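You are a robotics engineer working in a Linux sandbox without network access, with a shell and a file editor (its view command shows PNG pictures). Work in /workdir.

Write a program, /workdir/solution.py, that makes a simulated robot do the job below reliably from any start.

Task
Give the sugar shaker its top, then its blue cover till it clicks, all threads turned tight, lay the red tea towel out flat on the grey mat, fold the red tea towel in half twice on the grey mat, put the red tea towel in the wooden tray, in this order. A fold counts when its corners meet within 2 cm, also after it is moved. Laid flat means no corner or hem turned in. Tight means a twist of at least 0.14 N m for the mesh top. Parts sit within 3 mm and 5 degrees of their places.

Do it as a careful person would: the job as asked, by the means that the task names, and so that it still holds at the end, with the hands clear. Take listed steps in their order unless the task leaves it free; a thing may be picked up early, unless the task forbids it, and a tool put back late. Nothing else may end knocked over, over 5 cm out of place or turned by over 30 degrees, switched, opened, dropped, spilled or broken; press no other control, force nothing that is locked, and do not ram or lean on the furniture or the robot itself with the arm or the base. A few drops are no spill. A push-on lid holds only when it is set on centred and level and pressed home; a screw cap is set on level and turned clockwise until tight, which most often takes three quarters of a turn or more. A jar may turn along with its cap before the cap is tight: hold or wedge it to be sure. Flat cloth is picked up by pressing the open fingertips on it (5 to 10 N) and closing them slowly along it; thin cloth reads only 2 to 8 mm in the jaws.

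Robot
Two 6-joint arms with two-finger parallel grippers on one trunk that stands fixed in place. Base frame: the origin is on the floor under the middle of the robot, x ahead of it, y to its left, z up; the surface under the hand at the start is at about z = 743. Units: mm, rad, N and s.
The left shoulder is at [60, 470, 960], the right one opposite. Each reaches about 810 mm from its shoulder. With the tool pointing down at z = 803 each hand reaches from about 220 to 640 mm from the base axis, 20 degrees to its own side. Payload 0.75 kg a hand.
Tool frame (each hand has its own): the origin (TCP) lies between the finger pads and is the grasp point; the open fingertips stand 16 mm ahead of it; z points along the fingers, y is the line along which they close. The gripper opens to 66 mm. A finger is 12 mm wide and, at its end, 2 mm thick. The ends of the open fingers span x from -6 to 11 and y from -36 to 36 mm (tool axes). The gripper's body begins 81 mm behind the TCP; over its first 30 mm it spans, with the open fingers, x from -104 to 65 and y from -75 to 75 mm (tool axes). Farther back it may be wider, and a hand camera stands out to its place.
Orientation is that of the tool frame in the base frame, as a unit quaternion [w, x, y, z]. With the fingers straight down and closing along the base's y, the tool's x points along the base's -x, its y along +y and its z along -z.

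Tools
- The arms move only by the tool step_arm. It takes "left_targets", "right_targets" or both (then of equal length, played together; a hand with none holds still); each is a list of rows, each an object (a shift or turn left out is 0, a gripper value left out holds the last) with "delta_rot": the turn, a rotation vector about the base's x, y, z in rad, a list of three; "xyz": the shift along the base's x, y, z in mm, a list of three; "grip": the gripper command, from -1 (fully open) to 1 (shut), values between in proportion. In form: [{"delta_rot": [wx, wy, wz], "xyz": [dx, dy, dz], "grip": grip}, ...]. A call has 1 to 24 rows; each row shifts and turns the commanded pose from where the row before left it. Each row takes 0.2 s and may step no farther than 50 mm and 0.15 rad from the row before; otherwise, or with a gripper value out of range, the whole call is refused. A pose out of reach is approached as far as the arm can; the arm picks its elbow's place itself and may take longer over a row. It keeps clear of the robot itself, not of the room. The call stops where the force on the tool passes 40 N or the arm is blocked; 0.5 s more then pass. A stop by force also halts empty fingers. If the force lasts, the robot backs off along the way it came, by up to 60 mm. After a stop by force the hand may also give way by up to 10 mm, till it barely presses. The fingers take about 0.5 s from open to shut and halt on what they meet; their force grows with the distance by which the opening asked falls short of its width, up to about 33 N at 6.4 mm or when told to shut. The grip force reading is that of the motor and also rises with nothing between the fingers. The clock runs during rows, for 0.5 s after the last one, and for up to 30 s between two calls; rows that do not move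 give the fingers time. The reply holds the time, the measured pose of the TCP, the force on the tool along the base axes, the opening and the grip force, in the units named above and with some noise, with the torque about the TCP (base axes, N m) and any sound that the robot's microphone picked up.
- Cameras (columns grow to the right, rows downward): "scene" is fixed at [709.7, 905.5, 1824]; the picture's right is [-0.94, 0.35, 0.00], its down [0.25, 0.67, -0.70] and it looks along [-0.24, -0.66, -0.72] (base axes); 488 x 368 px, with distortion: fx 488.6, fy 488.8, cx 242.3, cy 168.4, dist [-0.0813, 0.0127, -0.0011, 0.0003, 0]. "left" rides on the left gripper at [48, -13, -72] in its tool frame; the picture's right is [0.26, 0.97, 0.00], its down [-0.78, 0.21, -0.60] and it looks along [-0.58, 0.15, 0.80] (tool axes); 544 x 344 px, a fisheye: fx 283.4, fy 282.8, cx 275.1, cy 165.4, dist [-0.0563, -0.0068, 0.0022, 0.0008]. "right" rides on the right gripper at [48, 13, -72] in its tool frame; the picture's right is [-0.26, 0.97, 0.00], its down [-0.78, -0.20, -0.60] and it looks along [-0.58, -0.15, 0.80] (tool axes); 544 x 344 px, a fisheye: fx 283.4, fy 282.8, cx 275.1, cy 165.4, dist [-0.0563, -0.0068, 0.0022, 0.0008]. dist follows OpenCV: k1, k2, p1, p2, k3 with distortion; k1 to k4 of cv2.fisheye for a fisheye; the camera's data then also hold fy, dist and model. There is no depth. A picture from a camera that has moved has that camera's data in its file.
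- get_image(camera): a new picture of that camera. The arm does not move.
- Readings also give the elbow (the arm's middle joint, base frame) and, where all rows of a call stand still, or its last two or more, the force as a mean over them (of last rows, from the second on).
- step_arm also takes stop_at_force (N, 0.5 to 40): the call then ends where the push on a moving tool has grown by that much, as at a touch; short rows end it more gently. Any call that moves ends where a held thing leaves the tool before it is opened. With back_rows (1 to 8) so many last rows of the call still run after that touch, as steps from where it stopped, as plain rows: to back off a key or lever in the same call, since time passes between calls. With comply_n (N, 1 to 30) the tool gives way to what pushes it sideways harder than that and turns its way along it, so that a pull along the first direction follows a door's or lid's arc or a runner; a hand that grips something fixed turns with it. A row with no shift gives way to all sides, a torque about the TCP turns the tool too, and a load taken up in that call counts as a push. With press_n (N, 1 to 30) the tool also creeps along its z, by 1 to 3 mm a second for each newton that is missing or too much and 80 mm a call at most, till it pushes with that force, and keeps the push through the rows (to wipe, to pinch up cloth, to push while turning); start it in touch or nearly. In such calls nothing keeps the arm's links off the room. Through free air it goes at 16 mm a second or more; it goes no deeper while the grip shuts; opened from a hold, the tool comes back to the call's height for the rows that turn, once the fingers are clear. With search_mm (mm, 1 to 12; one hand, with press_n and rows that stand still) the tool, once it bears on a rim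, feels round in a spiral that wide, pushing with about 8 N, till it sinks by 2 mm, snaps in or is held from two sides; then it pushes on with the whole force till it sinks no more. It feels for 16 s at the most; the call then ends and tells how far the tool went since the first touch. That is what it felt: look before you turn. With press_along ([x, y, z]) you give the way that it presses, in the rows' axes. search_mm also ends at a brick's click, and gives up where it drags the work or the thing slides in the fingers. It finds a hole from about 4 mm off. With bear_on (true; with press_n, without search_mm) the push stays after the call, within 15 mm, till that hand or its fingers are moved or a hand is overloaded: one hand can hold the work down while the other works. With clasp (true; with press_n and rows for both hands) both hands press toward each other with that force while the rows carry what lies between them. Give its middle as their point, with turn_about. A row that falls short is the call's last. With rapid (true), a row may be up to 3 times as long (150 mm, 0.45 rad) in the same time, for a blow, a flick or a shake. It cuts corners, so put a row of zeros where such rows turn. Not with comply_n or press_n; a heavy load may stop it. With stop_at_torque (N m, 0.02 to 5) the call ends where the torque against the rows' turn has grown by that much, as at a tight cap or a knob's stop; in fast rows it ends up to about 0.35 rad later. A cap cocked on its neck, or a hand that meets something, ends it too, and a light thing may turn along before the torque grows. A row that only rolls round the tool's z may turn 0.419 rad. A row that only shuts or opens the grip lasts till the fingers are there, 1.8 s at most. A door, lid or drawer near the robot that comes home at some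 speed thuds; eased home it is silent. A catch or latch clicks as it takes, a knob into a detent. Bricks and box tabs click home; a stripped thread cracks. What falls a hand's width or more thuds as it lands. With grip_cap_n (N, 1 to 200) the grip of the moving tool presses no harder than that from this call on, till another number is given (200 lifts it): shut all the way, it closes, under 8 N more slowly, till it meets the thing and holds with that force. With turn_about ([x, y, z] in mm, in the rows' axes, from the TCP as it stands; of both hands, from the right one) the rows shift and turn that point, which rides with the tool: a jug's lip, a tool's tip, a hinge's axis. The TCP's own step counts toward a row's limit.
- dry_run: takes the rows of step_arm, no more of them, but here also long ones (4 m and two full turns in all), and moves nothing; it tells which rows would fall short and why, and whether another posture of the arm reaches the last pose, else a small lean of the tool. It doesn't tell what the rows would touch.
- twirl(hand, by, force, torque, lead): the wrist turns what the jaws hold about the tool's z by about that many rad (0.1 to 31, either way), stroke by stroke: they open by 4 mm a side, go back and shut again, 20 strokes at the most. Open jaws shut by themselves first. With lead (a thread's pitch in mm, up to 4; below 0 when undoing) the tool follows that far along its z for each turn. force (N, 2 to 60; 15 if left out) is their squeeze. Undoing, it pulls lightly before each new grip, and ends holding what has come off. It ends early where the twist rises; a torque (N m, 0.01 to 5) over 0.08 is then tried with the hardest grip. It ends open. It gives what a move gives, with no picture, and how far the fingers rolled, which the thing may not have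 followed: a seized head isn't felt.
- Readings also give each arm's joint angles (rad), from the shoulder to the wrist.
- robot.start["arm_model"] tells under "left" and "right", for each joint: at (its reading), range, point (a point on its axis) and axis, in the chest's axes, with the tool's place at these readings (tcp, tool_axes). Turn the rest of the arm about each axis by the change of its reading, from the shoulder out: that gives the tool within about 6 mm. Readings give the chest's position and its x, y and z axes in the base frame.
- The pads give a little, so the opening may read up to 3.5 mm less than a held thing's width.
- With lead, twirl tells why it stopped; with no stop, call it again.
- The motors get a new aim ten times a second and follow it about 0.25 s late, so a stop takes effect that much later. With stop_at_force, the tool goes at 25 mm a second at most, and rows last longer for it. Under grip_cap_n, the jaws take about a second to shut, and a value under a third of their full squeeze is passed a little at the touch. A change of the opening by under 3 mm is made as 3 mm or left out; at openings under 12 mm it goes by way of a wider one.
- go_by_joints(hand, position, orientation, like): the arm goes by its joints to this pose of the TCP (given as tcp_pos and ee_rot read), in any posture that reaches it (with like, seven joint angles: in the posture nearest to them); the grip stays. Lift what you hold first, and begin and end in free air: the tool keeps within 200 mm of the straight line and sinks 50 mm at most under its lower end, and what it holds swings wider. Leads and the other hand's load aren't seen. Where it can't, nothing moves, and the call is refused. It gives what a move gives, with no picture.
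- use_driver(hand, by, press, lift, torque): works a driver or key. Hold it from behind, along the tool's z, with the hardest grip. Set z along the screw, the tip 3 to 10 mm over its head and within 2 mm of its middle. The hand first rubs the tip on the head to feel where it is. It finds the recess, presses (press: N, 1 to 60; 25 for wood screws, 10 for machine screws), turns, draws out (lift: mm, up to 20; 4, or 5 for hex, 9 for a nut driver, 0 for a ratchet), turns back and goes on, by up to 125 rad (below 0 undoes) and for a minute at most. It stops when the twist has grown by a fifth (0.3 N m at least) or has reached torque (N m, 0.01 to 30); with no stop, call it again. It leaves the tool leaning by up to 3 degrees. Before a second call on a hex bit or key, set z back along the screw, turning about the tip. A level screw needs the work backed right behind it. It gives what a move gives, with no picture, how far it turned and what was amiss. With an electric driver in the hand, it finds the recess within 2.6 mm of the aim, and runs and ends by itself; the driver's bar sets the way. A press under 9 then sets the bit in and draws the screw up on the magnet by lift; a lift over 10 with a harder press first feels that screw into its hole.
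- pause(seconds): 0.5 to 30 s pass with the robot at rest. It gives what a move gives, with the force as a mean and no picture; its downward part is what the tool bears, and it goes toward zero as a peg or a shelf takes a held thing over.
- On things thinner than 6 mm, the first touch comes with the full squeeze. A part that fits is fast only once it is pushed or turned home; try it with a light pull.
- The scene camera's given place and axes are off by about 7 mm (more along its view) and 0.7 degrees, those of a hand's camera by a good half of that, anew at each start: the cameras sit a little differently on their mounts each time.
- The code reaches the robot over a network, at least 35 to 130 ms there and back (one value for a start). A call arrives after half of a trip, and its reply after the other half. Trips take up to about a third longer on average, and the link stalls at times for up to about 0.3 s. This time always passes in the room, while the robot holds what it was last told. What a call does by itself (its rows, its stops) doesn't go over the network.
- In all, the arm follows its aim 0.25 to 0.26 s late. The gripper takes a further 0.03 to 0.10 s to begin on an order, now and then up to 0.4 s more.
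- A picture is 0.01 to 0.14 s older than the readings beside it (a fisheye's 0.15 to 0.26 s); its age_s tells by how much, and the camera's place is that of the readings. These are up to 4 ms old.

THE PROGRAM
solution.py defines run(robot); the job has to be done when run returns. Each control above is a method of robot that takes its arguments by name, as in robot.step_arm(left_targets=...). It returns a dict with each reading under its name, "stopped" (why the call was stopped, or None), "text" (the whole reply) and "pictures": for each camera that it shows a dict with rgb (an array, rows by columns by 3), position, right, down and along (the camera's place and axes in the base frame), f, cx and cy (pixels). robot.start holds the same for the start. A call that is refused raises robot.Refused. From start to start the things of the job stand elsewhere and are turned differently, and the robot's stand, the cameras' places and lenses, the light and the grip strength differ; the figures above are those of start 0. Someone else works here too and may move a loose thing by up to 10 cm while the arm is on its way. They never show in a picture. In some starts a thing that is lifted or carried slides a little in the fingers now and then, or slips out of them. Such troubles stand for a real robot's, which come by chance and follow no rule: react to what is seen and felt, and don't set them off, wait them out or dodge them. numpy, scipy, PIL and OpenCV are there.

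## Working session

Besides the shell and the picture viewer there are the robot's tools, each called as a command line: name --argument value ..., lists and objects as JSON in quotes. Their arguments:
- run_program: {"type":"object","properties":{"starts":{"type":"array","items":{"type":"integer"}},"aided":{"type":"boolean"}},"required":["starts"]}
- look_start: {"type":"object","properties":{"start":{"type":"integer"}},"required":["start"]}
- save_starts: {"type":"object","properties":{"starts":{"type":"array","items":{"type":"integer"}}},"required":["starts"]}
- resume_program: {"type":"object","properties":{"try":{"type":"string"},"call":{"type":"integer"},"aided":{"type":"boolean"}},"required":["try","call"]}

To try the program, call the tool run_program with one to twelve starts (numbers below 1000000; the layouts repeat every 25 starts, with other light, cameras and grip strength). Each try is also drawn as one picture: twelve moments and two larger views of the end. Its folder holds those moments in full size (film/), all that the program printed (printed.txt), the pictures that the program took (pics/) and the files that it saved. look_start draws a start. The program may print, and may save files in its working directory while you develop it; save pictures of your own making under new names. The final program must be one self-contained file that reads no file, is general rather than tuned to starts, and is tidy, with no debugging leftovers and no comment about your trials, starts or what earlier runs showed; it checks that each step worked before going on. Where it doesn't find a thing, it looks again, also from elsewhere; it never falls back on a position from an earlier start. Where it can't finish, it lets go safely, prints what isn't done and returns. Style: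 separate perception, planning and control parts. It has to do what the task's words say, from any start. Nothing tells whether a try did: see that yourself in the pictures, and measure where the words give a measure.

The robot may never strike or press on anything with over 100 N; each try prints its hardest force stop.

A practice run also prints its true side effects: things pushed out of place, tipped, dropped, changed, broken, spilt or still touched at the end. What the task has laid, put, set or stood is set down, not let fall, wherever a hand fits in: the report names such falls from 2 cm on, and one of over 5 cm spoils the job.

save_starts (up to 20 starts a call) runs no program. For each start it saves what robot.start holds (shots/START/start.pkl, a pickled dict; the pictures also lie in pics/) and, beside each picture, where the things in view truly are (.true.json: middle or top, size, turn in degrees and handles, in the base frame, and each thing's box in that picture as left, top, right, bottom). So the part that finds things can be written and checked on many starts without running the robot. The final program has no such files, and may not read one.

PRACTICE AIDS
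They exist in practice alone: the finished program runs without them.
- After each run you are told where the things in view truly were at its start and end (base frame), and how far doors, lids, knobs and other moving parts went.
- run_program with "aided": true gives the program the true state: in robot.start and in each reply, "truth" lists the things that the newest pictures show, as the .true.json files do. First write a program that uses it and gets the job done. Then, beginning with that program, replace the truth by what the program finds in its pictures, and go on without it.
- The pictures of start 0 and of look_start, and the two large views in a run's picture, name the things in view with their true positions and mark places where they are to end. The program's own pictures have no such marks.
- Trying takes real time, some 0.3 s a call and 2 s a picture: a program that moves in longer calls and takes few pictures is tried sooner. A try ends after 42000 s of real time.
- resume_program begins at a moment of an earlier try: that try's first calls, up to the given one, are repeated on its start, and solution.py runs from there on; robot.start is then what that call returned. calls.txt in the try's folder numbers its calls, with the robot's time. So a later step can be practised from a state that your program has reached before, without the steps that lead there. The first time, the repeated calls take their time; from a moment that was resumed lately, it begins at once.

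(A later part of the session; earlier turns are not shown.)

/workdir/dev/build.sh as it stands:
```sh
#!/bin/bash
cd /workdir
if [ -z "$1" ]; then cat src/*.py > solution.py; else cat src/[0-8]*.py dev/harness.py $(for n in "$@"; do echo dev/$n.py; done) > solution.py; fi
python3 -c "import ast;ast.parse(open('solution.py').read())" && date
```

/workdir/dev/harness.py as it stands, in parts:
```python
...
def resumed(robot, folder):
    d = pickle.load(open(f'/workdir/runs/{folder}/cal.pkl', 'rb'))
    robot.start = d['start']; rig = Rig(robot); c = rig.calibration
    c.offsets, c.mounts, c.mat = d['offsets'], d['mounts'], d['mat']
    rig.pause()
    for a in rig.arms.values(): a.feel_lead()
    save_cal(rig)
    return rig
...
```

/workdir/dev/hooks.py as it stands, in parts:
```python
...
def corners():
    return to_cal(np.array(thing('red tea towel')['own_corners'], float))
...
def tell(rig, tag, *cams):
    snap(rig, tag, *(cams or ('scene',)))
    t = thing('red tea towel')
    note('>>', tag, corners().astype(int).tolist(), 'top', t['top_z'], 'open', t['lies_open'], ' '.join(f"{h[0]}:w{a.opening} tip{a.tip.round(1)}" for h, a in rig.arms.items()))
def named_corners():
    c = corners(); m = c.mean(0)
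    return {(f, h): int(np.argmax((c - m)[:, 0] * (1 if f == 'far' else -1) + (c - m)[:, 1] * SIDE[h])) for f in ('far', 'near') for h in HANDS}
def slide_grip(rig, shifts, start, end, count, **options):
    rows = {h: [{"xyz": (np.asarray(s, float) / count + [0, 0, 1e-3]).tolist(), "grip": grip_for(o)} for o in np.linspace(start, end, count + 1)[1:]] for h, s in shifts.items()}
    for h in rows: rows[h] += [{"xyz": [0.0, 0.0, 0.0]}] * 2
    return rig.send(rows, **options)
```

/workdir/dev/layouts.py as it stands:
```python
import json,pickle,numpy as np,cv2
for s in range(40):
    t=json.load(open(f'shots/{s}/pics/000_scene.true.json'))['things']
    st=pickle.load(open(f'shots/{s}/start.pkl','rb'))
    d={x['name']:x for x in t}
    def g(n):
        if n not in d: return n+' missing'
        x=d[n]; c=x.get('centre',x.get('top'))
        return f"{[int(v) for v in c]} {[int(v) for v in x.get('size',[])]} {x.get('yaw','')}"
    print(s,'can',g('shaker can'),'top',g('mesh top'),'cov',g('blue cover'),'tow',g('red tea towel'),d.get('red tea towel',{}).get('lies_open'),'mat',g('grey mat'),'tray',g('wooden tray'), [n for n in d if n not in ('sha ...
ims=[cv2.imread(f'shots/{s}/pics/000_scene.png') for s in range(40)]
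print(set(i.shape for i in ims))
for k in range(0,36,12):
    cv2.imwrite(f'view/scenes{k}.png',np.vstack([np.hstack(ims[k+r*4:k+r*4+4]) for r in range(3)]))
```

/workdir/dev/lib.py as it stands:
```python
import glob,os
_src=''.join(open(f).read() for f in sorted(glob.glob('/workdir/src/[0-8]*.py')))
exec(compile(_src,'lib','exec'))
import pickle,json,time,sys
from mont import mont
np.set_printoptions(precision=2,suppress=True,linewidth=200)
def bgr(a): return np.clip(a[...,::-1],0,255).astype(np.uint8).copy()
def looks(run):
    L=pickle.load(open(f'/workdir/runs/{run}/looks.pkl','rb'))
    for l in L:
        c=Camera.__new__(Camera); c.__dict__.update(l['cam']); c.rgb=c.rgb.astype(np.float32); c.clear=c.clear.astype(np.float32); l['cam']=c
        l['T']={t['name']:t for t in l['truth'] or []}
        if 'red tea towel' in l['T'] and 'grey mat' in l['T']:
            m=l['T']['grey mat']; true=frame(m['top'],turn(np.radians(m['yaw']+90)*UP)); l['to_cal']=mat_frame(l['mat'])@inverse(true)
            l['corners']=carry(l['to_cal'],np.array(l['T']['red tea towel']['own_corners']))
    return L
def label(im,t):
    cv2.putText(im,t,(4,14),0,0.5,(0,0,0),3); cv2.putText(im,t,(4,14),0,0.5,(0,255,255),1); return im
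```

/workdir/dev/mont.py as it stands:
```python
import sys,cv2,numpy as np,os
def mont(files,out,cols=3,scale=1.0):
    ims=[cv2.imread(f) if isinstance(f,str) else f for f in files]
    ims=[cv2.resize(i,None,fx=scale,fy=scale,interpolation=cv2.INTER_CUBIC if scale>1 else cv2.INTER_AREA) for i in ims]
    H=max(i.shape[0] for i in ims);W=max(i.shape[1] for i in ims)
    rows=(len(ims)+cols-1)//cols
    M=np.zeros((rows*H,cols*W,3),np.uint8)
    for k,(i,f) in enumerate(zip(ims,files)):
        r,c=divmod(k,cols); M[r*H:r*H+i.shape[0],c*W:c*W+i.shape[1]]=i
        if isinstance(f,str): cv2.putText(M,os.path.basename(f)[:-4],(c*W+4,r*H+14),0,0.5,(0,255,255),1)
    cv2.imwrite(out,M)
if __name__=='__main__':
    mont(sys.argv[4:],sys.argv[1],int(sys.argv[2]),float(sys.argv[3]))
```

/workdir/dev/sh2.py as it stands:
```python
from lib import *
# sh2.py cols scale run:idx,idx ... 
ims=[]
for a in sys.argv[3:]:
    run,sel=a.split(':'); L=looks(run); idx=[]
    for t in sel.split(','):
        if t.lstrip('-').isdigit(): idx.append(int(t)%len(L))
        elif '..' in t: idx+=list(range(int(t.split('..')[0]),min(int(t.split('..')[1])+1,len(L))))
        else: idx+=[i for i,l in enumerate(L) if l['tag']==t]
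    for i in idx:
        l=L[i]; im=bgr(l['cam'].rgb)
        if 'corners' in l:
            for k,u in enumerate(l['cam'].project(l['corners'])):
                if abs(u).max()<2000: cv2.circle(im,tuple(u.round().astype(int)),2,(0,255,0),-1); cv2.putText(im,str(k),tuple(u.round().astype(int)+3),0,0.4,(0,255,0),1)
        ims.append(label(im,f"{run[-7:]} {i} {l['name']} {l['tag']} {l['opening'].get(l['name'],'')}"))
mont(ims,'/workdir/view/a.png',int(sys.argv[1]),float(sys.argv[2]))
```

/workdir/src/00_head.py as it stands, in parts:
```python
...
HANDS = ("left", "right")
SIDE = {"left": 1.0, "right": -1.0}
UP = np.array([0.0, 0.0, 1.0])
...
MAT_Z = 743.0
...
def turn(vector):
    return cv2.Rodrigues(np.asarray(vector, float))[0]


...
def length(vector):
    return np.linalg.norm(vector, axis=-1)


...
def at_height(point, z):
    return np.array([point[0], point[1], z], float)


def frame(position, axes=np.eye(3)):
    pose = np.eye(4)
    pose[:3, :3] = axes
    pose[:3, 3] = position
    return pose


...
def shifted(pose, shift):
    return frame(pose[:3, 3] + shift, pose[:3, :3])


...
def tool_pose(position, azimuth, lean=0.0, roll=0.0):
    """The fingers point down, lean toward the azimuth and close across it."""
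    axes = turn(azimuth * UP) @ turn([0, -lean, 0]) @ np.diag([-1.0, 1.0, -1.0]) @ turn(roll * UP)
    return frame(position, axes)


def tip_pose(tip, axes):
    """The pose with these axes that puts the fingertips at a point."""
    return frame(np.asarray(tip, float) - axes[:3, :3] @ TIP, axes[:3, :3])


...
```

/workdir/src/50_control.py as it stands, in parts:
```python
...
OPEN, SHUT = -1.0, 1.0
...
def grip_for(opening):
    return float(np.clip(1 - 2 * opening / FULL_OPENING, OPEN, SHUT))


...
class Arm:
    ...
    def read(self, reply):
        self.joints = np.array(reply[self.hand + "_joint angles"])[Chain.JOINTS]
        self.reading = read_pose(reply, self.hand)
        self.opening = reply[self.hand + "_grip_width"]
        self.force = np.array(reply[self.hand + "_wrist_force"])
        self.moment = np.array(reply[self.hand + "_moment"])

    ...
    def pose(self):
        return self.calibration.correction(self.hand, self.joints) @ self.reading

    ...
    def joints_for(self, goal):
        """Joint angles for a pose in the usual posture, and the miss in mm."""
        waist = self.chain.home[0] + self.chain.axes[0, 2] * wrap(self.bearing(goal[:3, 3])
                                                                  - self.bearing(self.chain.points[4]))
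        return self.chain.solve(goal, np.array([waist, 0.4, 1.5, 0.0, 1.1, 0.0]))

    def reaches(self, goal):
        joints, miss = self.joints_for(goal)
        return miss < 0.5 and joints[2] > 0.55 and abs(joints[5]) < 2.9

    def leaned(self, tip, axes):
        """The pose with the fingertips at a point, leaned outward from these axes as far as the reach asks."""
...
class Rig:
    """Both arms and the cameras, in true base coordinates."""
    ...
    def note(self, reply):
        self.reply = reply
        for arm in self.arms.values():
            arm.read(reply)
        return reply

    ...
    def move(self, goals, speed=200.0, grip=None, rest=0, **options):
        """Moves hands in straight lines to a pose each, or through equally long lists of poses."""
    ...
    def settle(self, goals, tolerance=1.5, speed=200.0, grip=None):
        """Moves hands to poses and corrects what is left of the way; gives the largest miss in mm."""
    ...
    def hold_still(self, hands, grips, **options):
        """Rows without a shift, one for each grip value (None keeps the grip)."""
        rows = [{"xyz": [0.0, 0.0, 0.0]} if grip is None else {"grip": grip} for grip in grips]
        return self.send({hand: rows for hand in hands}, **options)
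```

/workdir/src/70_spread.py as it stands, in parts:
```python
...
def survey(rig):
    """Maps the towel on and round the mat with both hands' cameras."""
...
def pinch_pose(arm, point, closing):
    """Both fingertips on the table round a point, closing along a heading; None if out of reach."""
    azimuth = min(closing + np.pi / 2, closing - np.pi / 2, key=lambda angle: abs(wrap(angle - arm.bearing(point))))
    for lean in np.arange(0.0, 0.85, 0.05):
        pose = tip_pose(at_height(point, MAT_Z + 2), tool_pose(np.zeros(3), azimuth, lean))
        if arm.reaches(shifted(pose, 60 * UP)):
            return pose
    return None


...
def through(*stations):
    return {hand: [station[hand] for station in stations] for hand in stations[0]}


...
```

View /workdir/view/a.png

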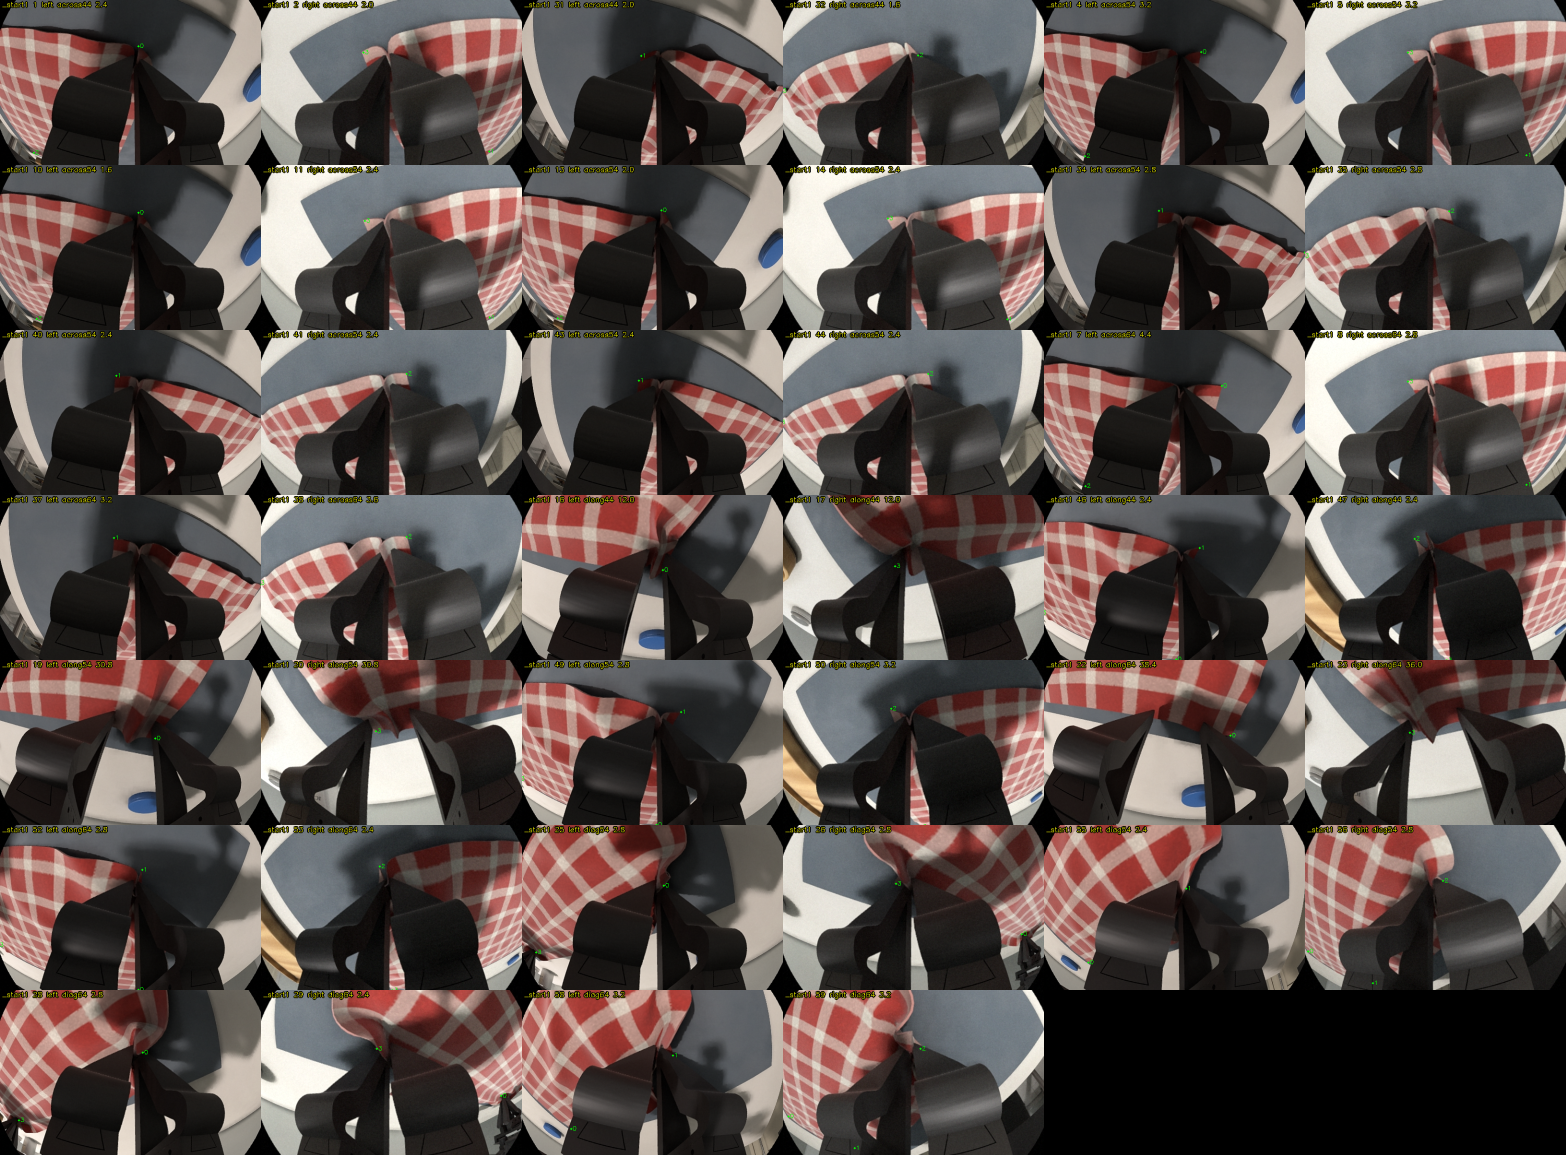

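```bash
cd /workdir; grep -E 'PINCH far along' -B5 runs/011_start1/log.txt | grep -v '\] look' | cut -c1-460 | head -12; grep -E 'PINCH far across 54 6 1' -B9 runs/011_start1/log.txt | grep -v '\] look' | cut -c1-300;  for s in 2 6; do grep -B3 'lay_flat FAILED' runs/009_start$s/log.txt | cut -c1-500; done
```

```text
[66 337s]    . step_arm {'press_n': 7} [3, 3] 5.5s l p[568.5, 206.4, 760.9] F[-7.9, 3.9, 8.4] M[0.15, 0.27, 0.05] w44.0 g0.2 r p[575.9, -145.8, 760.3] F[-13.1, -8.0, 8.4] M[-0.04, 0.21, -0.02] w44.0 g0.1 
[67 339s]    . step_arm {'press_n': 7} [12, 12] 9.6s l p[574.1, 193.2, 761.1] F[-10.7, 8.2, 9.5] M[-0.09, -0.07, 0.0] w12.0 g1.3 r p[581.0, -137.6, 760.1] F[7.9, 4.0, 10.6] M[-0.15, 0.22, 0.01] w12.0 g1.4 right hand out of reach, approached as far as the arm can: row 7 (row 7: joint 2 at its end (1 is at the shoulder); short by 2.0 mm and 0.0 rad) 
[68 340s]    . pause {'seconds': 0.5} [] 5.2s l p[574.1, 193.2, 761.1] F[-10.4, 6.6, 9.4] M[-0.07, -0.05, -0.03] w12.0 g0.8 r p[581.0, -137.5, 760.1] F[7.9, 4.6, 11.6] M[-0.18, 0.21, 0.02] w12.0 g1.4 
[70 340s] PINCH far along 44 6 1 7 w [12.0, 12.0] miss [np.float64(4.0), np.float64(3.1)] corner-tip [[10.0, 9.0, -1.0], [9.0, -17.0, -3.0]] moved [34.  0.  3. 21.]
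--
[78 350s]    . step_arm {'press_n': 7} [3, 3] 4.7s l p[583.7, 188.7, 761.0] F[-6.7, 3.0, 11.3] M[0.29, 0.33, 0.04] w54.4 g0.7 r p[584.9, -142.9, 760.4] F[-9.8, -5.0, 8.1] M[-0.18, 0.18, -0.05] w53.6 g0.0 
[79 352s]    . step_arm {'press_n': 7} [12, 12] 7.0s l p[587.0, 182.0, 761.2] F[-5.7, 5.5, 8.6] M[0.14, 0.1, -0.02] w33.6 g0.1 r p[588.6, -135.8, 760.5] F[-9.7, -7.9, 8.2] M[-0.03, 0.02, -0.01] w33.2 g0.0 right hand out of reach, approached as far as the arm can: row 4 (row 4: joint 2 at its end (1 is at the shoulder); short by 1.0 mm and 0.0 rad) 
[80 353s]    . pause {'seconds': 0.5} [] 4.7s l p[587.0, 181.9, 761.2] F[1.5, -0.2, 7.3] M[0.22, 0.19, -0.04] w30.8 g1.1 r p[588.1, -134.6, 760.2] F[4.2, 1.1, 8.1] M[-0.14, 0.18, -0.01] w30.8 g0.7 
[82 353s] PINCH far along 54 6 1 7 w [33.6, 33.2] miss [np.float64(2.1), np.float64(3.4)] corner-tip [[11.0, 23.0, -1.0], [11.0, -15.0, -3.0]] moved [20.  4.  6. 29.]
--
[90 362s]    . step_arm {'press_n': 7} [3, 3] 5.6s l p[593.0, 182.5, 761.6] F[-0.4, 0.2, 4.2] M[0.11, 0.2, 0.03] w64.0 g0.7 r p[590.7, -142.1, 760.3] F[-11.5, -7.7, 7.5] M[-0.22, 0.21, -0.06] w64.4 g0.1 
[91 364s]    . step_arm {'press_n': 7} [12, 12] 9.9s l p[596.1, 170.4, 767.5] F[-17.5, 10.8, 5.1] M[-0.05, -0.07, -0.04] w38.4 g0.0 r p[596.1, -132.5, 760.2] F[-6.7, -5.8, 8.3] M[-0.21, 0.11, -0.04] w36.0 g0.8 left hand out of reach, approached as far as the arm can: row 4 (row 4: joint 2 at its end (1 is at the shoulder); short by 1.0 mm and 0.0 rad) 
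[14 262s]    AFTER [[-6.0, 2.0, -3.0], [3.0, 3.0, 0.0], [10.0, -10.0, 0.0], [-1.0, 4.0, -3.0]] 758.0 0.95
[15 263s]    . step_arm  [1, 1] 3.0s l p[538.7, 218.3, 795.7] F[10.6, -5.9, -2.2] M[0.11, 0.16, -0.03] w53.6 g0.0 r p[537.2, -158.1, 793.7] F[13.5, 8.9, -1.9] M[-0.05, -0.02, -0.01] w54.0 g0.1 
[16 264s]    . step_arm  [2, 2] 2.5s l p[540.2, 220.2, 773.7] F[2.2, -1.5, 2.4] M[0.1, 0.19, 0.0] w53.6 g0.1 r p[537.4, -157.7, 775.6] F[1.9, 1.3, 2.3] M[-0.11, 0.12, 0.0] w54.0 g0.1 
[17 265s]    . step_arm  [2, 2] 4.0s l p[538.6, 218.8, 761.2] F[1.0, -0.1, 3.1] M[0.15, 0.13, -0.05] w53.6 g0.0 r p[535.7, -158.8, 760.4] F[-6.6, -3.8, 5.2] M[-0.09, 0.12, 0.01] w54.0 g0.1 
[18 267s]    . step_arm {'press_n': 7} [3, 3] 7.6s l p[539.4, 218.4, 760.6] F[-4.2, 2.3, 10.9] M[0.17, 0.46, -0.03] w54.0 g0.8 r p[536.9, -158.4, 760.1] F[-9.5, -6.1, 9.2] M[-0.07, 0.19, -0.02] w54.0 g0.0 
[19 270s]    . step_arm {'press_n': 7} [12, 12] 18.5s l p[517.9, 217.6, 760.6] F[9.2, -3.7, 8.6] M[0.16, 0.13, -0.01] w3.2 g6.7 r p[516.3, -160.6, 759.8] F[12.6, 7.4, 10.1] M[-0.14, 0.04, 0.01] w3.2 g13.5 
[20 271s]    . pause {'seconds': 0.5} [] 8.1s l p[517.9, 217.6, 760.6] F[10.8, -4.3, 10.5] M[0.13, 0.11, 0.01] w3.2 g7.3 r p[516.3, -160.6, 759.8] F[12.6, 6.6, 10.3] M[-0.12, 0.02, 0.02] w3.2 g13.1 
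[22 271s] PINCH far across 54 6 1 7 w [3.2, 3.2] miss [np.float64(0.5), np.float64(0.1)] corner-tip [[15.0, 13.0, -1.0], [17.0, -11.0, -1.0]] moved [39.  4.  9. 37.]
[114 190s]    . step_arm {'press_n': 7.0} [6] 42.0s r p[352.0, -221.6, 760.5] F[-1.3, -0.9, 10.4] M[-0.04, 0.07, 0.01] w1.7 g2.4 
[114 190s] < pinch right aim [ 344.  -225.7  745. ] lean 0.00 l:w3.5 tip[320.7 111.6 746.2] r:w1.7 tip[ 345.9 -224.4  745.4]
[115 194s]    . step_arm  [16, 16] 19.7s l p[522.0, 118.9, 1074.8] F[11.4, -8.4, 4.7] M[0.17, 0.2, 0.02] w2.6 g4.6 r p[526.3, -231.9, 1077.8] F[-11.8, -5.2, -6.1] M[0.05, -0.15, -0.05] w0.0 g23.7 
[115 194s] < lay_flat FAILED the towel slipped out of the fingers
[142 222s]    . step_arm {'press_n': 7.0} [6] 45.2s r p[341.3, -249.7, 761.0] F[-1.3, 0.2, 9.9] M[0.22, -0.25, 0.08] w7.7 g16.6 
[142 222s] < pinch right aim [ 337.  -248.7  745. ] lean 0.00 l:w2.6 tip[530.    2.  747.9] r:w7.7 tip[ 339.1 -245.6  746.7]
[143 226s]    . step_arm  [17, 17] 19.3s l p[309.5, 96.3, 1051.2] F[2.3, -1.6, 1.7] M[0.1, 0.08, 0.02] w2.2 g32.7 r p[316.6, -224.4, 1066.5] F[0.7, 1.0, 1.3] M[-0.07, 0.05, 0.01] w0.0 g25.4 stopped in row 14 (right hand): the held thing left the tool; the commanded pose is now the measured one STOP:stopped in row 14 (right hand): the held thing left the tool; the commanded pose is now the measured one
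[143 226s] < lay_flat FAILED the towel slipped out of the fingers
```

```bash
cd /workdir; for s in 1 2 4; do grep -E 'step_arm|< pinch|< lay' runs/009_start$s/log.txt | python3 -c "
import sys,re
L=sys.stdin.read().split('\n')
for i,l in enumerate(L):
    if '< pinch' in l and 'FAILED' not in l:
        h=l.split('< pinch ')[1][0]; out=[]
        for m in L[i-1:i+12]:
            r=re.search(' '+h+r' p\[.*?\] F\[.*?\] M\[.*?\] (w\S+ g\S+)',m)
            if r: out.append(('P:' if 'press_n' in m else '')+r.group(1))
        print(h,out[:5])
"; done; grep -B4 PINCH runs/011_start1/log.txt | grep press_n | grep -oE 'w[0-9.]+ g[0-9.]+' | tr '\n' ';'; cd dev; python3 -c "
from lib import *
d=pickle.load(open('../runs/009_start1/cal.pkl','rb'))
print(d['start']['arm_model']['left'])"
```

```text
l ['P:w4.4 g30.2', 'w4.0 g29.7', 'w4.0 g30.0', 'w4.0 g29.6', 'w4.0 g30.2']
l ['P:w3.6 g5.6', 'w2.0 g29.9', 'w2.0 g29.8']
r ['P:w4.8 g9.8', 'w2.4 g30.2', 'w2.4 g29.4', 'w43.6 g0.1', 'w43.6 g0.1']
l ['P:w3.2 g3.8', 'w64.8 g0.0', 'w65.6 g0.1', 'w65.6 g0.0', 'w65.6 g0.0']
l ['P:w4.0 g7.5', 'w3.2 g4.7', 'w3.2 g5.0']
r ['P:w3.6 g9.6', 'w2.4 g6.4', 'w2.8 g6.9', 'w44.4 g0.0', 'w44.4 g0.1']
l ['P:w4.1 g5.2', 'w2.0 g31.1', 'w1.7 g31.1', 'w1.7 g31.5', 'w1.7 g30.9']
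l ['P:w3.5 g14.7', 'w2.9 g31.0', 'w2.9 g31.0', 'w44.4 g0.1']
r ['P:w2.6 g8.1', 'w2.6 g8.2', 'w2.6 g8.1', 'w44.4 g0.1', 'w44.4 g0.0']
l ['P:w3.5 g7.2', 'w2.6 g4.6', 'w65.8 g0.1', 'w65.8 g0.1']
r ['P:w1.7 g2.4', 'w0.0 g23.7', 'w65.5 g0.1', 'w65.5 g0.2', 'w65.5 g0.0']
l ['P:w3.8 g8.6', 'w3.5 g7.6', 'w3.5 g8.3', 'w3.5 g8.2', 'w3.2 g7.5']
l ['P:w3.5 g5.5', 'w2.9 g4.2', 'w2.9 g3.6', 'w2.9 g3.8', 'w2.9 g3.6']
l ['P:w2.9 g7.8', 'w2.6 g7.1', 'w2.6 g8.1', 'w43.8 g0.0']
r ['P:w6.2 g7.5', 'w3.1 g22.0', 'w3.1 g21.8', 'w44.0 g0.0', 'w44.0 g0.0']
l ['P:w3.1 g3.8', 'w3.3 g4.3', 'w3.3 g4.8', 'w43.3 g0.1', 'w43.3 g0.1']
r ['P:w2.2 g22.3', 'w2.2 g21.7', 'w2.2 g22.1', 'w44.4 g0.1', 'w44.4 g0.1']
l ['P:w3.5 g7.2', 'w3.1 g6.4', 'w3.1 g6.2', 'w43.8 g0.0', 'w43.8 g0.1']
r ['P:w2.2 g22.4', 'w2.2 g21.7', 'w2.2 g21.8', 'w43.8 g0.1', 'w43.8 g0.0']
w2.4 g19.7;w2.0 g29.8;w3.2 g6.7;w3.2 g13.5;w4.4 g3.8;w2.8 g29.3;w1.6 g29.9;w2.4 g30.0;w2.0 g29.6;w2.4 g30.3;w12.0 g1.3;w12.0 g1.4;w33.6 g0.1;w33.2 g0.0;w38.4 g0.0;w36.0 g0.8;w2.8 g5.2;w2.8 g7.0;w2.8 g8.6;w2.4 g30.4;w2.0 g9.6;w1.6 g30.0;w2.8 g10.3;w2.8 g9.8;w3.2 g4.0;w3.6 g5.2;w2.4 g30.0;w2.4 g30.5;w2.4 g29.7;w2.4 g30.0;w2.4 g30.1;w2.4 g12.3;w2.8 g10.3;w3.2 g3.4;w2.8 g9.2;w2.4 g30.2;w2.4 g8.3;w2.8 g6.8;w3.2 g10.3;w3.2 g5.3;{'at': [-0.82781, 0.05568, 0.0, 1.72002, -0.00367, 1.4022, -0.82624], 'range': [[-3.05433, 3.05433], [-1.81514, 1.22173], [0.0, 0.0], [0.03491, 3.10669], [-3.05433, 3.05433], [-1.8326, 2.19911], [-3.05433, 3.05433]], 'point': [[60.0, 470.0, -48.0], [60.0, 470.0, 0.0], [60.0, 470.0, 0.0], [111.5, 526.1, 296.2], [244.0, 670.3, 255.5], [310.2, 742.4, 235.2], [307.4, 739.9, 130.5]], 'axis': [[0.0, 0.0, -1.0], [-0.7364, 0.6765, 0.0], [0.0, 0.0, 0.0], [-0.7364, 0.6765, 0.0], [-0.6624, -0.7211, 0.2034], [-0.7359, 0.677, 0.0035], [0.0271, 0.0242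, 0.9993]], 'slides': [False, False, False, False, False, False, False], 'tcp': [304.9, 737.6, 35.6], 'tool_axes': [[-0.9997, -0.0014, 0.0263], [-0.0021, 0.9997, -0.0242], [-0.0263, -0.0242, -0.9994]]}
```

```bash
cd /workdir/dev; cat > k2.py <<'EOF'
from lib import *
d=pickle.load(open('../runs/009_start1/cal.pkl','rb'))
class R: start=d['start']
rig=Rig(R); a=rig.arms['right']
for z in (745,765,800):
  print('z',z)
  for r in (560,600,630,660,690,720,750,780):
    out=[]
    for lean in np.arange(0,1.6,0.15):
        p=tip_pose([60+r,-470,z],tool_pose(np.zeros(3),0,lean)); j,m=a.joints_for(p)
        out.append(f"{j[1]:.2f}/{j[2]:.2f}" if m<0.5 else '    -    ')
    print(r,' '.join(out))
EOF
python3 k2.py; python3 layouts.py 2>&1 | head -30
```

```text
z 745
560 1.00/0.95 0.88/1.20 0.80/1.40 0.74/1.56 0.71/1.70 0.71/1.81 0.74/1.89 0.79/1.94 0.86/1.96 0.95/1.95 1.05/1.90
600     -     1.04/0.88 0.92/1.14 0.85/1.34 0.81/1.49 0.79/1.62 0.81/1.71 0.85/1.77 0.91/1.79 0.99/1.78 1.08/1.74
630     -         -     1.05/0.89 0.95/1.14 0.89/1.32 0.87/1.46 0.87/1.56 0.90/1.63 0.96/1.66 1.03/1.65 1.12/1.61
660     -         -         -     1.07/0.89 0.98/1.12 0.95/1.28 0.94/1.40 0.96/1.47 1.01/1.51 1.08/1.51 1.16/1.47
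690     -         -         -         -     1.11/0.86 1.04/1.07 1.02/1.21 1.04/1.30 1.08/1.34 1.14/1.34 1.22/1.30
720     -         -         -         -         -     1.17/0.80 1.13/0.98 1.12/1.10 1.15/1.15 1.21/1.16     -    
750     -         -         -         -         -         -         -         -         -         -         -    
780     -         -         -         -         -         -         -         -         -         -         -    
z 765
560 0.97/0.95 0.85/1.20 0.76/1.40 0.70/1.56 0.67/1.70 0.66/1.82 0.68/1.90 0.73/1.96 0.80/1.99 0.89/1.98 0.98/1.94
600     -     1.01/0.88 0.89/1.14 0.81/1.34 0.76/1.50 0.75/1.63 0.76/1.72 0.79/1.79 0.85/1.82 0.93/1.82 1.02/1.78
630     -         -     1.01/0.89 0.91/1.14 0.85/1.33 0.82/1.47 0.82/1.57 0.85/1.65 0.90/1.68 0.97/1.69 1.06/1.65
660     -         -     1.21/0.48 1.03/0.89 0.94/1.13 0.90/1.29 0.89/1.41 0.91/1.49 0.96/1.54 1.02/1.54 1.10/1.51
690     -         -         -         -     1.07/0.87 1.00/1.08 0.98/1.23 0.99/1.32 1.02/1.37 1.08/1.38 1.16/1.35
720     -         -         -         -         -     1.13/0.82 1.08/1.01 1.08/1.12 1.10/1.18 1.16/1.20     -    
750     -         -         -         -         -         -         -     1.19/0.87 1.20/0.95     -         -    
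780     -         -         -         -         -         -         -         -         -         -         -    
z 800
560 0.92/0.93 0.79/1.18 0.69/1.39 0.63/1.56 0.59/1.70 0.57/1.82 0.59/1.92 0.63/1.99 0.69/2.03 0.77/2.03 0.87/2.01
600     -     0.96/0.85 0.83/1.13 0.74/1.33 0.69/1.50 0.67/1.63 0.67/1.74 0.70/1.81 0.75/1.86 0.82/1.87 0.91/1.85
630     -     1.20/0.38 0.96/0.87 0.85/1.13 0.78/1.33 0.74/1.48 0.74/1.59 0.76/1.67 0.80/1.72 0.87/1.73 0.95/1.71
660     -         -     1.18/0.44 0.97/0.88 0.88/1.12 0.83/1.30 0.81/1.43 0.83/1.52 0.86/1.57 0.92/1.59 1.00/1.57
690     -         -         -     1.18/0.46 1.01/0.87 0.93/1.09 0.90/1.25 0.90/1.35 0.93/1.41 0.99/1.43 1.06/1.42
720     -         -         -         -         -     1.06/0.83 1.01/1.03 1.00/1.15 1.02/1.23 1.06/1.25 1.13/1.24
750     -         -         -         -         -         -     1.15/0.73 1.11/0.91 1.12/1.01 1.16/1.04     -    
780     -         -         -         -         -         -         -         -         -         -         -    
Traceback (most recent call last):
  File "/workdir/dev/layouts.py", line 3, in <module>
    t=json.load(open(f'shots/{s}/pics/000_scene.true.json'))['things']
                ~~~~^^^^^^^^^^^^^^^^^^^^^^^^^^^^^^^^^^^^^^^
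FileNotFoundError: [Errno 2] No such file or directory: 'shots/0/pics/000_scene.true.json'
```

```bash
cd /workdir && sed -i 's/return miss < 0.5 and joints\[2\] > 0.55 and abs(joints\[5\]) < 2.9/return miss < 0.5 and joints[1] < 1.14 and joints[2] > 0.6 and abs(joints[5]) < 2.9/' src/50_control.py && sed -i 's/        if arm.reaches(shifted(pose, 60 \* UP)):/        if arm.reaches(pose) and arm.reaches(shifted(pose, 60 * UP)):/' src/70_spread.py && cat > dev/f1.py <<'EOF'
V = open('/workdir/dev/variant').read().split()
def pinch2(rig, poses, shifts, opening, force=7.0):
    g = grip_for(opening)
    rig.move({h: shifted(p, 60 * UP) for h, p in poses.items()}, grip=g)
    rig.settle({h: shifted(p, 15 * UP) for h, p in poses.items()}, tolerance=2.5, speed=120.0)
    rig.move(poses, speed=60.0)
    rig.hold_still(list(poses), [None] * 3, press_n=force)
    slide_grip(rig, shifts, opening, 0, 10, press_n=force)
    note('closed', [(rig.arms[h].opening, rig.reply[h + '_grasp_force']) for h in poses])
    rig.hold_still(list(poses), [SHUT], grip_cap_n=30.0)
    note('capped', [(rig.arms[h].opening, rig.reply[h + '_grasp_force']) for h in poses])
    tell(rig, 'pinched', *poses)
def fold1(rig, v):
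    tell(rig, 'start'); c = corners(); n = named_corners()
    X, Y = np.eye(3)[:2]; arms = rig.arms
    op = 46.0
    src, dst, d = ('far', 'near', -1.0) if v != 'D' else ('near', 'far', 1.0)
    poses, shifts = {}, {}
    for h in HANDS:
        p = at_height(c[n[src, h]], MAT_Z + 2)
        if v == 'A':
            poses[h] = pinch_pose(arms[h], p + 12 * d * X - SIDE[h] * (op / 2 + 6) * Y, np.pi / 2); shifts[h] = -SIDE[h] * op / 2 * Y
        else:
            poses[h] = pinch_pose(arms[h], p + (op / 2 + 6) * d * X - SIDE[h] * 12 * Y, 0.0); shifts[h] = d * op / 2 * X
    pinch2(rig, poses, shifts, op)
    a = {h: arms[h].tip for h in HANDS}; ax = {h: arms[h].pose[:3, :3] for h in HANDS}
    back = 12.0 if v == 'A' else op + 6
    c = corners()
    b = {h: at_height(c[n[dst, h]], MAT_Z + 10) - d * back * X for h in HANDS}
    for h in HANDS: b[h][1] = a[h][1] + c[n[dst, h]][1] - c[n[src, h]][1]
    tilt = {'A': 0.8, 'B': 0.5, 'C': 0.0, 'D': 0.0}[v]
    def st(s):
        out = {}
        for h in HANDS:
            r = length(b[h] - a[h]) / 2
            p = a[h] + (b[h] - a[h]) * (1 - np.cos(np.pi * s)) / 2 + UP * 0.85 * r * np.sin(np.pi * s)
            out[h] = arms[h].leaned(p, frame(p, turn(Y * d * tilt * s) @ ax[h]))
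        return out
    rig.move(through(*[st(s) for s in (0.12, 0.3, 0.5)]), speed=100.0, grip=SHUT, rest=2); tell(rig, 'top', 'left', 'right')
    rig.settle(through(*[st(s) for s in (0.7, 0.88, 1.0)]), speed=100.0, tolerance=3.0); tell(rig, 'placed', 'left', 'right')
    rig.hold_still(HANDS, [grip_for(14)], grip_cap_n=200.0); tell(rig, 'opened', 'left', 'right')
    rig.move({h: shifted(arms[h].pose, 70 * UP) for h in HANDS}, speed=80.0, rest=2); tell(rig, 'lifted', 'left', 'right')
    survey(rig); tell(rig, 'end'); c = corners(); note('>> GAPS', [(c[n[src, h]] - c[n[dst, h]]).round() for h in HANDS])
def experiment(robot):
    rig = resumed(robot, '009_start1'); note('variant', V)
    fold1(rig, V[0])
EOF
echo B > dev/variant; dev/build.sh hooks f1
```

```text
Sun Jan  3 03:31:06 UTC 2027
```

resume_program --try "009_start1" --call 142 --aided true

```text
start 1: the program ran to its end; ended at 276 s after 31 calls; force stops 0; side effects: none; picture: runs/012_start1/film.png
truly, at the start (base frame, mm): shaker can middle [684.0, -273.0, 781.0], turned -67.0 degrees; mesh top middle [651.0, -395.0, 750.0], turned -125.0 degrees; blue cover middle [712.0, 243.0, 746.0], turned -71.0 degrees; red tea towel middle [428.0, 441.0, 762.0], its own corners [[390.0, 416.0, 742.0], [424.0, 328.0, 741.0], [496.0, 342.0, 770.0], [512.0, 543.0, 741.0]], 26% lying open; grey mat top [443.0, 40.0, 743.0], turned -90.0 degrees; linen tray top [411.0, -356.0, 745.0], turned -89.0 degrees; tea towel middle [68.0, 1048.0, 913.0], its own corners [[-46.0, 881.0, 911.0], [-41.0, 883.0, 913.0], [-43.0, 890.0, 914.0], [-42.0, 894.0, 916.0]], 26% lying open; wooden tray middle [411.0, -356.0, 752.0], turned -89.0 degrees
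truly, at the end (base frame, mm): shaker can middle [684.0, -273.0, 781.0], turned -67.0 degrees; mesh top middle [651.0, -395.0, 750.0], turned -125.0 degrees; blue cover middle [712.0, 243.0, 746.0], turned -71.0 degrees; red tea towel middle [375.0, 36.0, 746.0], its own corners [[386.0, 243.0, 755.0], [318.0, 243.0, 744.0], [295.0, -166.0, 744.0], [369.0, -166.0, 759.0]], 50% lying open; grey mat top [443.0, 40.0, 743.0], turned -90.0 degrees; linen tray top [411.0, -356.0, 745.0], turned -89.0 degrees; wooden tray middle [411.0, -356.0, 752.0], turned -89.0 degrees
```

```bash
cd /workdir; grep -E '>>|closed|capped|Error|STOP|reach' runs/012_start1/log.txt | sed 's/np.float64//g; s/\.0\b//g' | cut -c1-260; cd dev; python3 sh2.py 4 0.7 012_start1:pinched,top,placed,opened,lifted,survey
```

```text
[2 247s] >> start [[576, 247, 747], [311, 241, 744], [292, -154, 744], [574, -163, 755]] top 757 open 0.97 l:w65.6 tip[292.6 210.8 930.2] r:w66 tip[ 293.  -116.6  930.6]
[10 260s] closed [(2.4, 15.3), (2.8, 10.3)]
[11 261s] capped [(2.4, 15.9), (2.8, 10.3)]
[14 262s] >> pinched [[545, 249, 744], [316, 248, 744], [302, -163, 744], [545, -163, 744]] top 762 open 0.89 l:w2.4 tip[530.4 235.4 745. ] r:w2.8 tip[ 527.9 -152.1  745.5]
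[17 265s] >> top [[452, 251, 787], [316, 248, 744], [299, -161, 744], [443, -165, 792]] top 820 open 0.58 l:w2.4 tip[438.1 236.3 800. ] r:w2.8 tip[ 427.8 -153.6  804.7]
[20 268s] >> placed [[386, 251, 748], [316, 248, 744], [299, -160, 744], [373, -163, 749]] top 769 open 0.5 l:w2.4 tip[367.9 235.2 754.5] r:w2.8 tip[ 355.3 -150.7  754.3]
[24 270s] >> opened [[388, 247, 751], [315, 248, 744], [299, -161, 744], [377, -158, 754]] top 766 open 0.5 l:w13.6 tip[367.7 234.6 754.4] r:w13.6 tip[ 354.4 -151.3  753.6]
[27 272s] >> lifted [[383, 249, 755], [315, 248, 744], [299, -161, 744], [373, -159, 759]] top 759 open 0.5 l:w13.6 tip[367.9 235.2 825.4] r:w13.6 tip[ 353.2 -151.9  821.7]
[31 276s] >> end [[383, 249, 755], [315, 248, 744], [299, -161, 744], [373, -159, 759]] top 759 open 0.5 l:w65.6 tip[290.5 210.7 928.2] r:w65.6 tip[ 293.8 -114.4  930.3]
[31 276s] >> GAPS [array([68.,  1., 11.]), array([74.,  1., 15.])]
```

View /workdir/view/a.png

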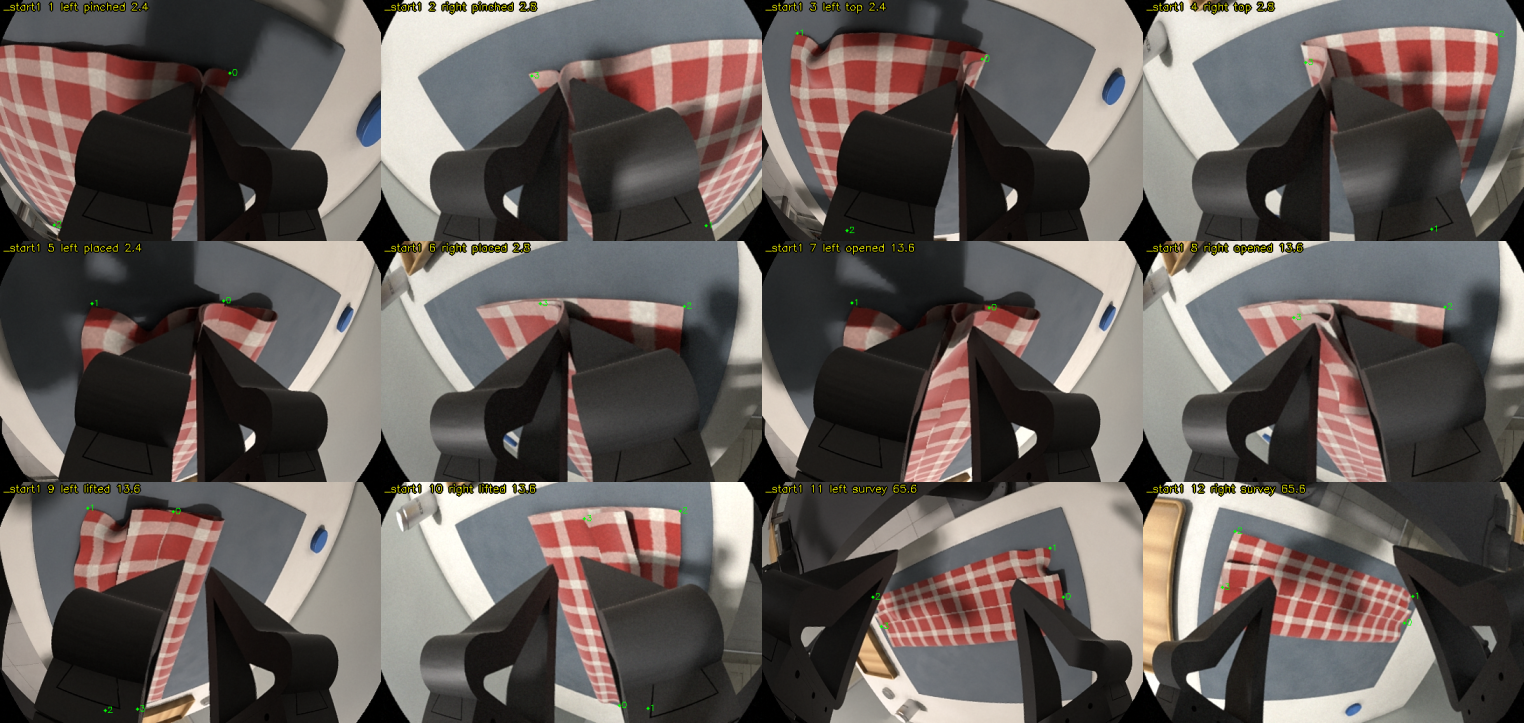

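```bash
cd /workdir; echo A > dev/variant; sed -i 's/rig.hold_still(list(poses), \[SHUT\], grip_cap_n=30.0)/rig.hold_still(list(poses), [grip_for(8.0), SHUT, None])/' dev/f1.py; dev/build.sh hooks f1; cat > dev/g.sh <<'EOF'
#!/bin/bash
# g.sh run pattern
cd /workdir; grep -E "${2:->>|closed|capped|Error|STOP|reach|FAIL}" runs/$1/log.txt | sed 's/np.float64//g; s/array//g; s/\.0\b//g' | cut -c1-${3:-260}
EOF
chmod +x dev/g.sh
```

```text
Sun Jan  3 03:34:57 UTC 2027
```

resume_program --try "009_start1" --call 142 --aided true

```text
start 1: the program ran to its end; ended at 279 s after 33 calls; force stops 0; side effects: none; picture: runs/013_start1/film.png
truly, at the start (base frame, mm): shaker can middle [684.0, -273.0, 781.0], turned -67.0 degrees; mesh top middle [651.0, -395.0, 750.0], turned -125.0 degrees; blue cover middle [712.0, 243.0, 746.0], turned -71.0 degrees; red tea towel middle [428.0, 441.0, 762.0], its own corners [[390.0, 416.0, 742.0], [424.0, 328.0, 741.0], [496.0, 342.0, 770.0], [512.0, 543.0, 741.0]], 26% lying open; grey mat top [443.0, 40.0, 743.0], turned -90.0 degrees; linen tray top [411.0, -356.0, 745.0], turned -89.0 degrees; tea towel middle [68.0, 1048.0, 913.0], its own corners [[-46.0, 881.0, 911.0], [-41.0, 883.0, 913.0], [-43.0, 890.0, 914.0], [-42.0, 894.0, 916.0]], 26% lying open; wooden tray middle [411.0, -356.0, 752.0], turned -89.0 degrees
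truly, at the end (base frame, mm): shaker can middle [684.0, -273.0, 781.0], turned -67.0 degrees; mesh top middle [651.0, -395.0, 750.0], turned -125.0 degrees; blue cover middle [712.0, 243.0, 746.0], turned -71.0 degrees; red tea towel middle [335.0, 41.0, 747.0], its own corners [[357.0, 221.0, 760.0], [303.0, 250.0, 744.0], [276.0, -159.0, 744.0], [333.0, -148.0, 750.0]], 40% lying open; grey mat top [443.0, 40.0, 743.0], turned -90.0 degrees; linen tray top [411.0, -356.0, 745.0], turned -89.0 degrees; wooden tray middle [411.0, -356.0, 752.0], turned -89.0 degrees
```

```bash
cd /workdir/dev; ./g.sh 013_start1; python3 sh2.py 4 0.7 013_start1:pinched,top,placed,opened,lifted,survey
```

```text
[2 247s] >> start [[576, 247, 747], [311, 241, 744], [292, -154, 744], [574, -163, 755]] top 757 open 0.97 l:w65.6 tip[292.6 210.8 930.2] r:w66 tip[ 293.  -116.6  930.6]
[9 259s] closed [(2.8, 11), (2.8, 9.6)]
[10 260s] capped [(2.4, 23.3), (2.4, 22.7)]
[13 262s] >> pinched [[580, 212, 744], [312, 246, 744], [299, -160, 744], [581, -126, 744]] top 761 open 0.92 l:w2.4 tip[569.8 197.6 745.1] r:w2.4 tip[ 567.1 -111.8  746.8]
[16 265s] >> top [[452, 215, 826], [308, 245, 744], [281, -155, 744], [444, -126, 827]] top 857 open 0.52 l:w2.4 tip[434.4 204.7 835.9] r:w2.4 tip[ 425.5 -119.6  838.8]
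[17 268s]    . step_arm  [13, 13] 23.1s l p[303.6, 193.6, 783.4] F[0.5, -30.8, 1.5] M[-0.47, 0.4, -0.26] w2.8 g24.5 r p[311.9, -129.6, 797.4] F[3.8, 29.2, 0.5] M[0.42, 0.23, 0.26] w3.2 g25 right hand out of reach, approached as far as the arm can: row 10 (row 
[18 268s]    . step_arm  [6, 6] 5.6s l p[303.2, 195.2, 778.3] F[-0.1, -32.3, 1.8] M[-0.49, 0.37, -0.26] w2.8 g24.9 r p[311.4, -128.8, 797.4] F[2.8, 30.5, 0.7] M[0.46, 0.15, 0.24] w3.2 g25.8 right hand out of reach, approached as far as the arm can: row 1 (row 
[19 269s]    . step_arm  [6, 6] 8.1s l p[303, 196.8, 774.6] F[1, -34.4, 2.7] M[-0.5, 0.38, -0.29] w2.8 g24.6 r p[311, -127.8, 797.7] F[2.2, 31.3, 0.5] M[0.46, 0.13, 0.26] w2.8 g24.3 right hand out of reach, approached as far as the arm can: row 1 (row 1: the a
[20 270s]    . step_arm  [6, 6] 9.5s l p[302.5, 198.4, 772] F[0.9, -33.5, 2.5] M[-0.51, 0.34, -0.52] w3.2 g24.6 r p[310.5, -127.1, 797.8] F[3.1, 32.2, 0.5] M[0.39, 0.08, 0.23] w2.8 g24.4 right hand out of reach, approached as far as the arm can: row 1 (row 1: 
[22 270s] >> placed [[346, 225, 763], [308, 246, 744], [280, -154, 744], [329, -134, 783]] top 799 open 0.39 l:w3.2 tip[325.  214.7 763.2] r:w2.8 tip[ 311.6 -118.8  780.3]
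[26 272s] >> opened [[353, 224, 760], [303, 254, 744], [280, -156, 744], [337, -145, 750]] top 764 open 0.39 l:w14 tip[327.7 253.7 751. ] r:w14 tip[ 320.3 -151.   768.4]
[29 275s] >> lifted [[354, 226, 760], [300, 254, 744], [280, -154, 744], [337, -142, 750]] top 764 open 0.4 l:w14 tip[329.1 257.3 819.9] r:w14 tip[ 319.9 -155.3  835.8]
[33 279s] >> end [[354, 226, 760], [300, 254, 744], [280, -154, 744], [337, -142, 750]] top 764 open 0.4 l:w66 tip[290.4 209.1 930.2] r:w65.6 tip[ 293.8 -114.6  932.6]
[33 279s] >> GAPS [([ 55., -28.,  16.]), ([57., 12.,  6.])]
```

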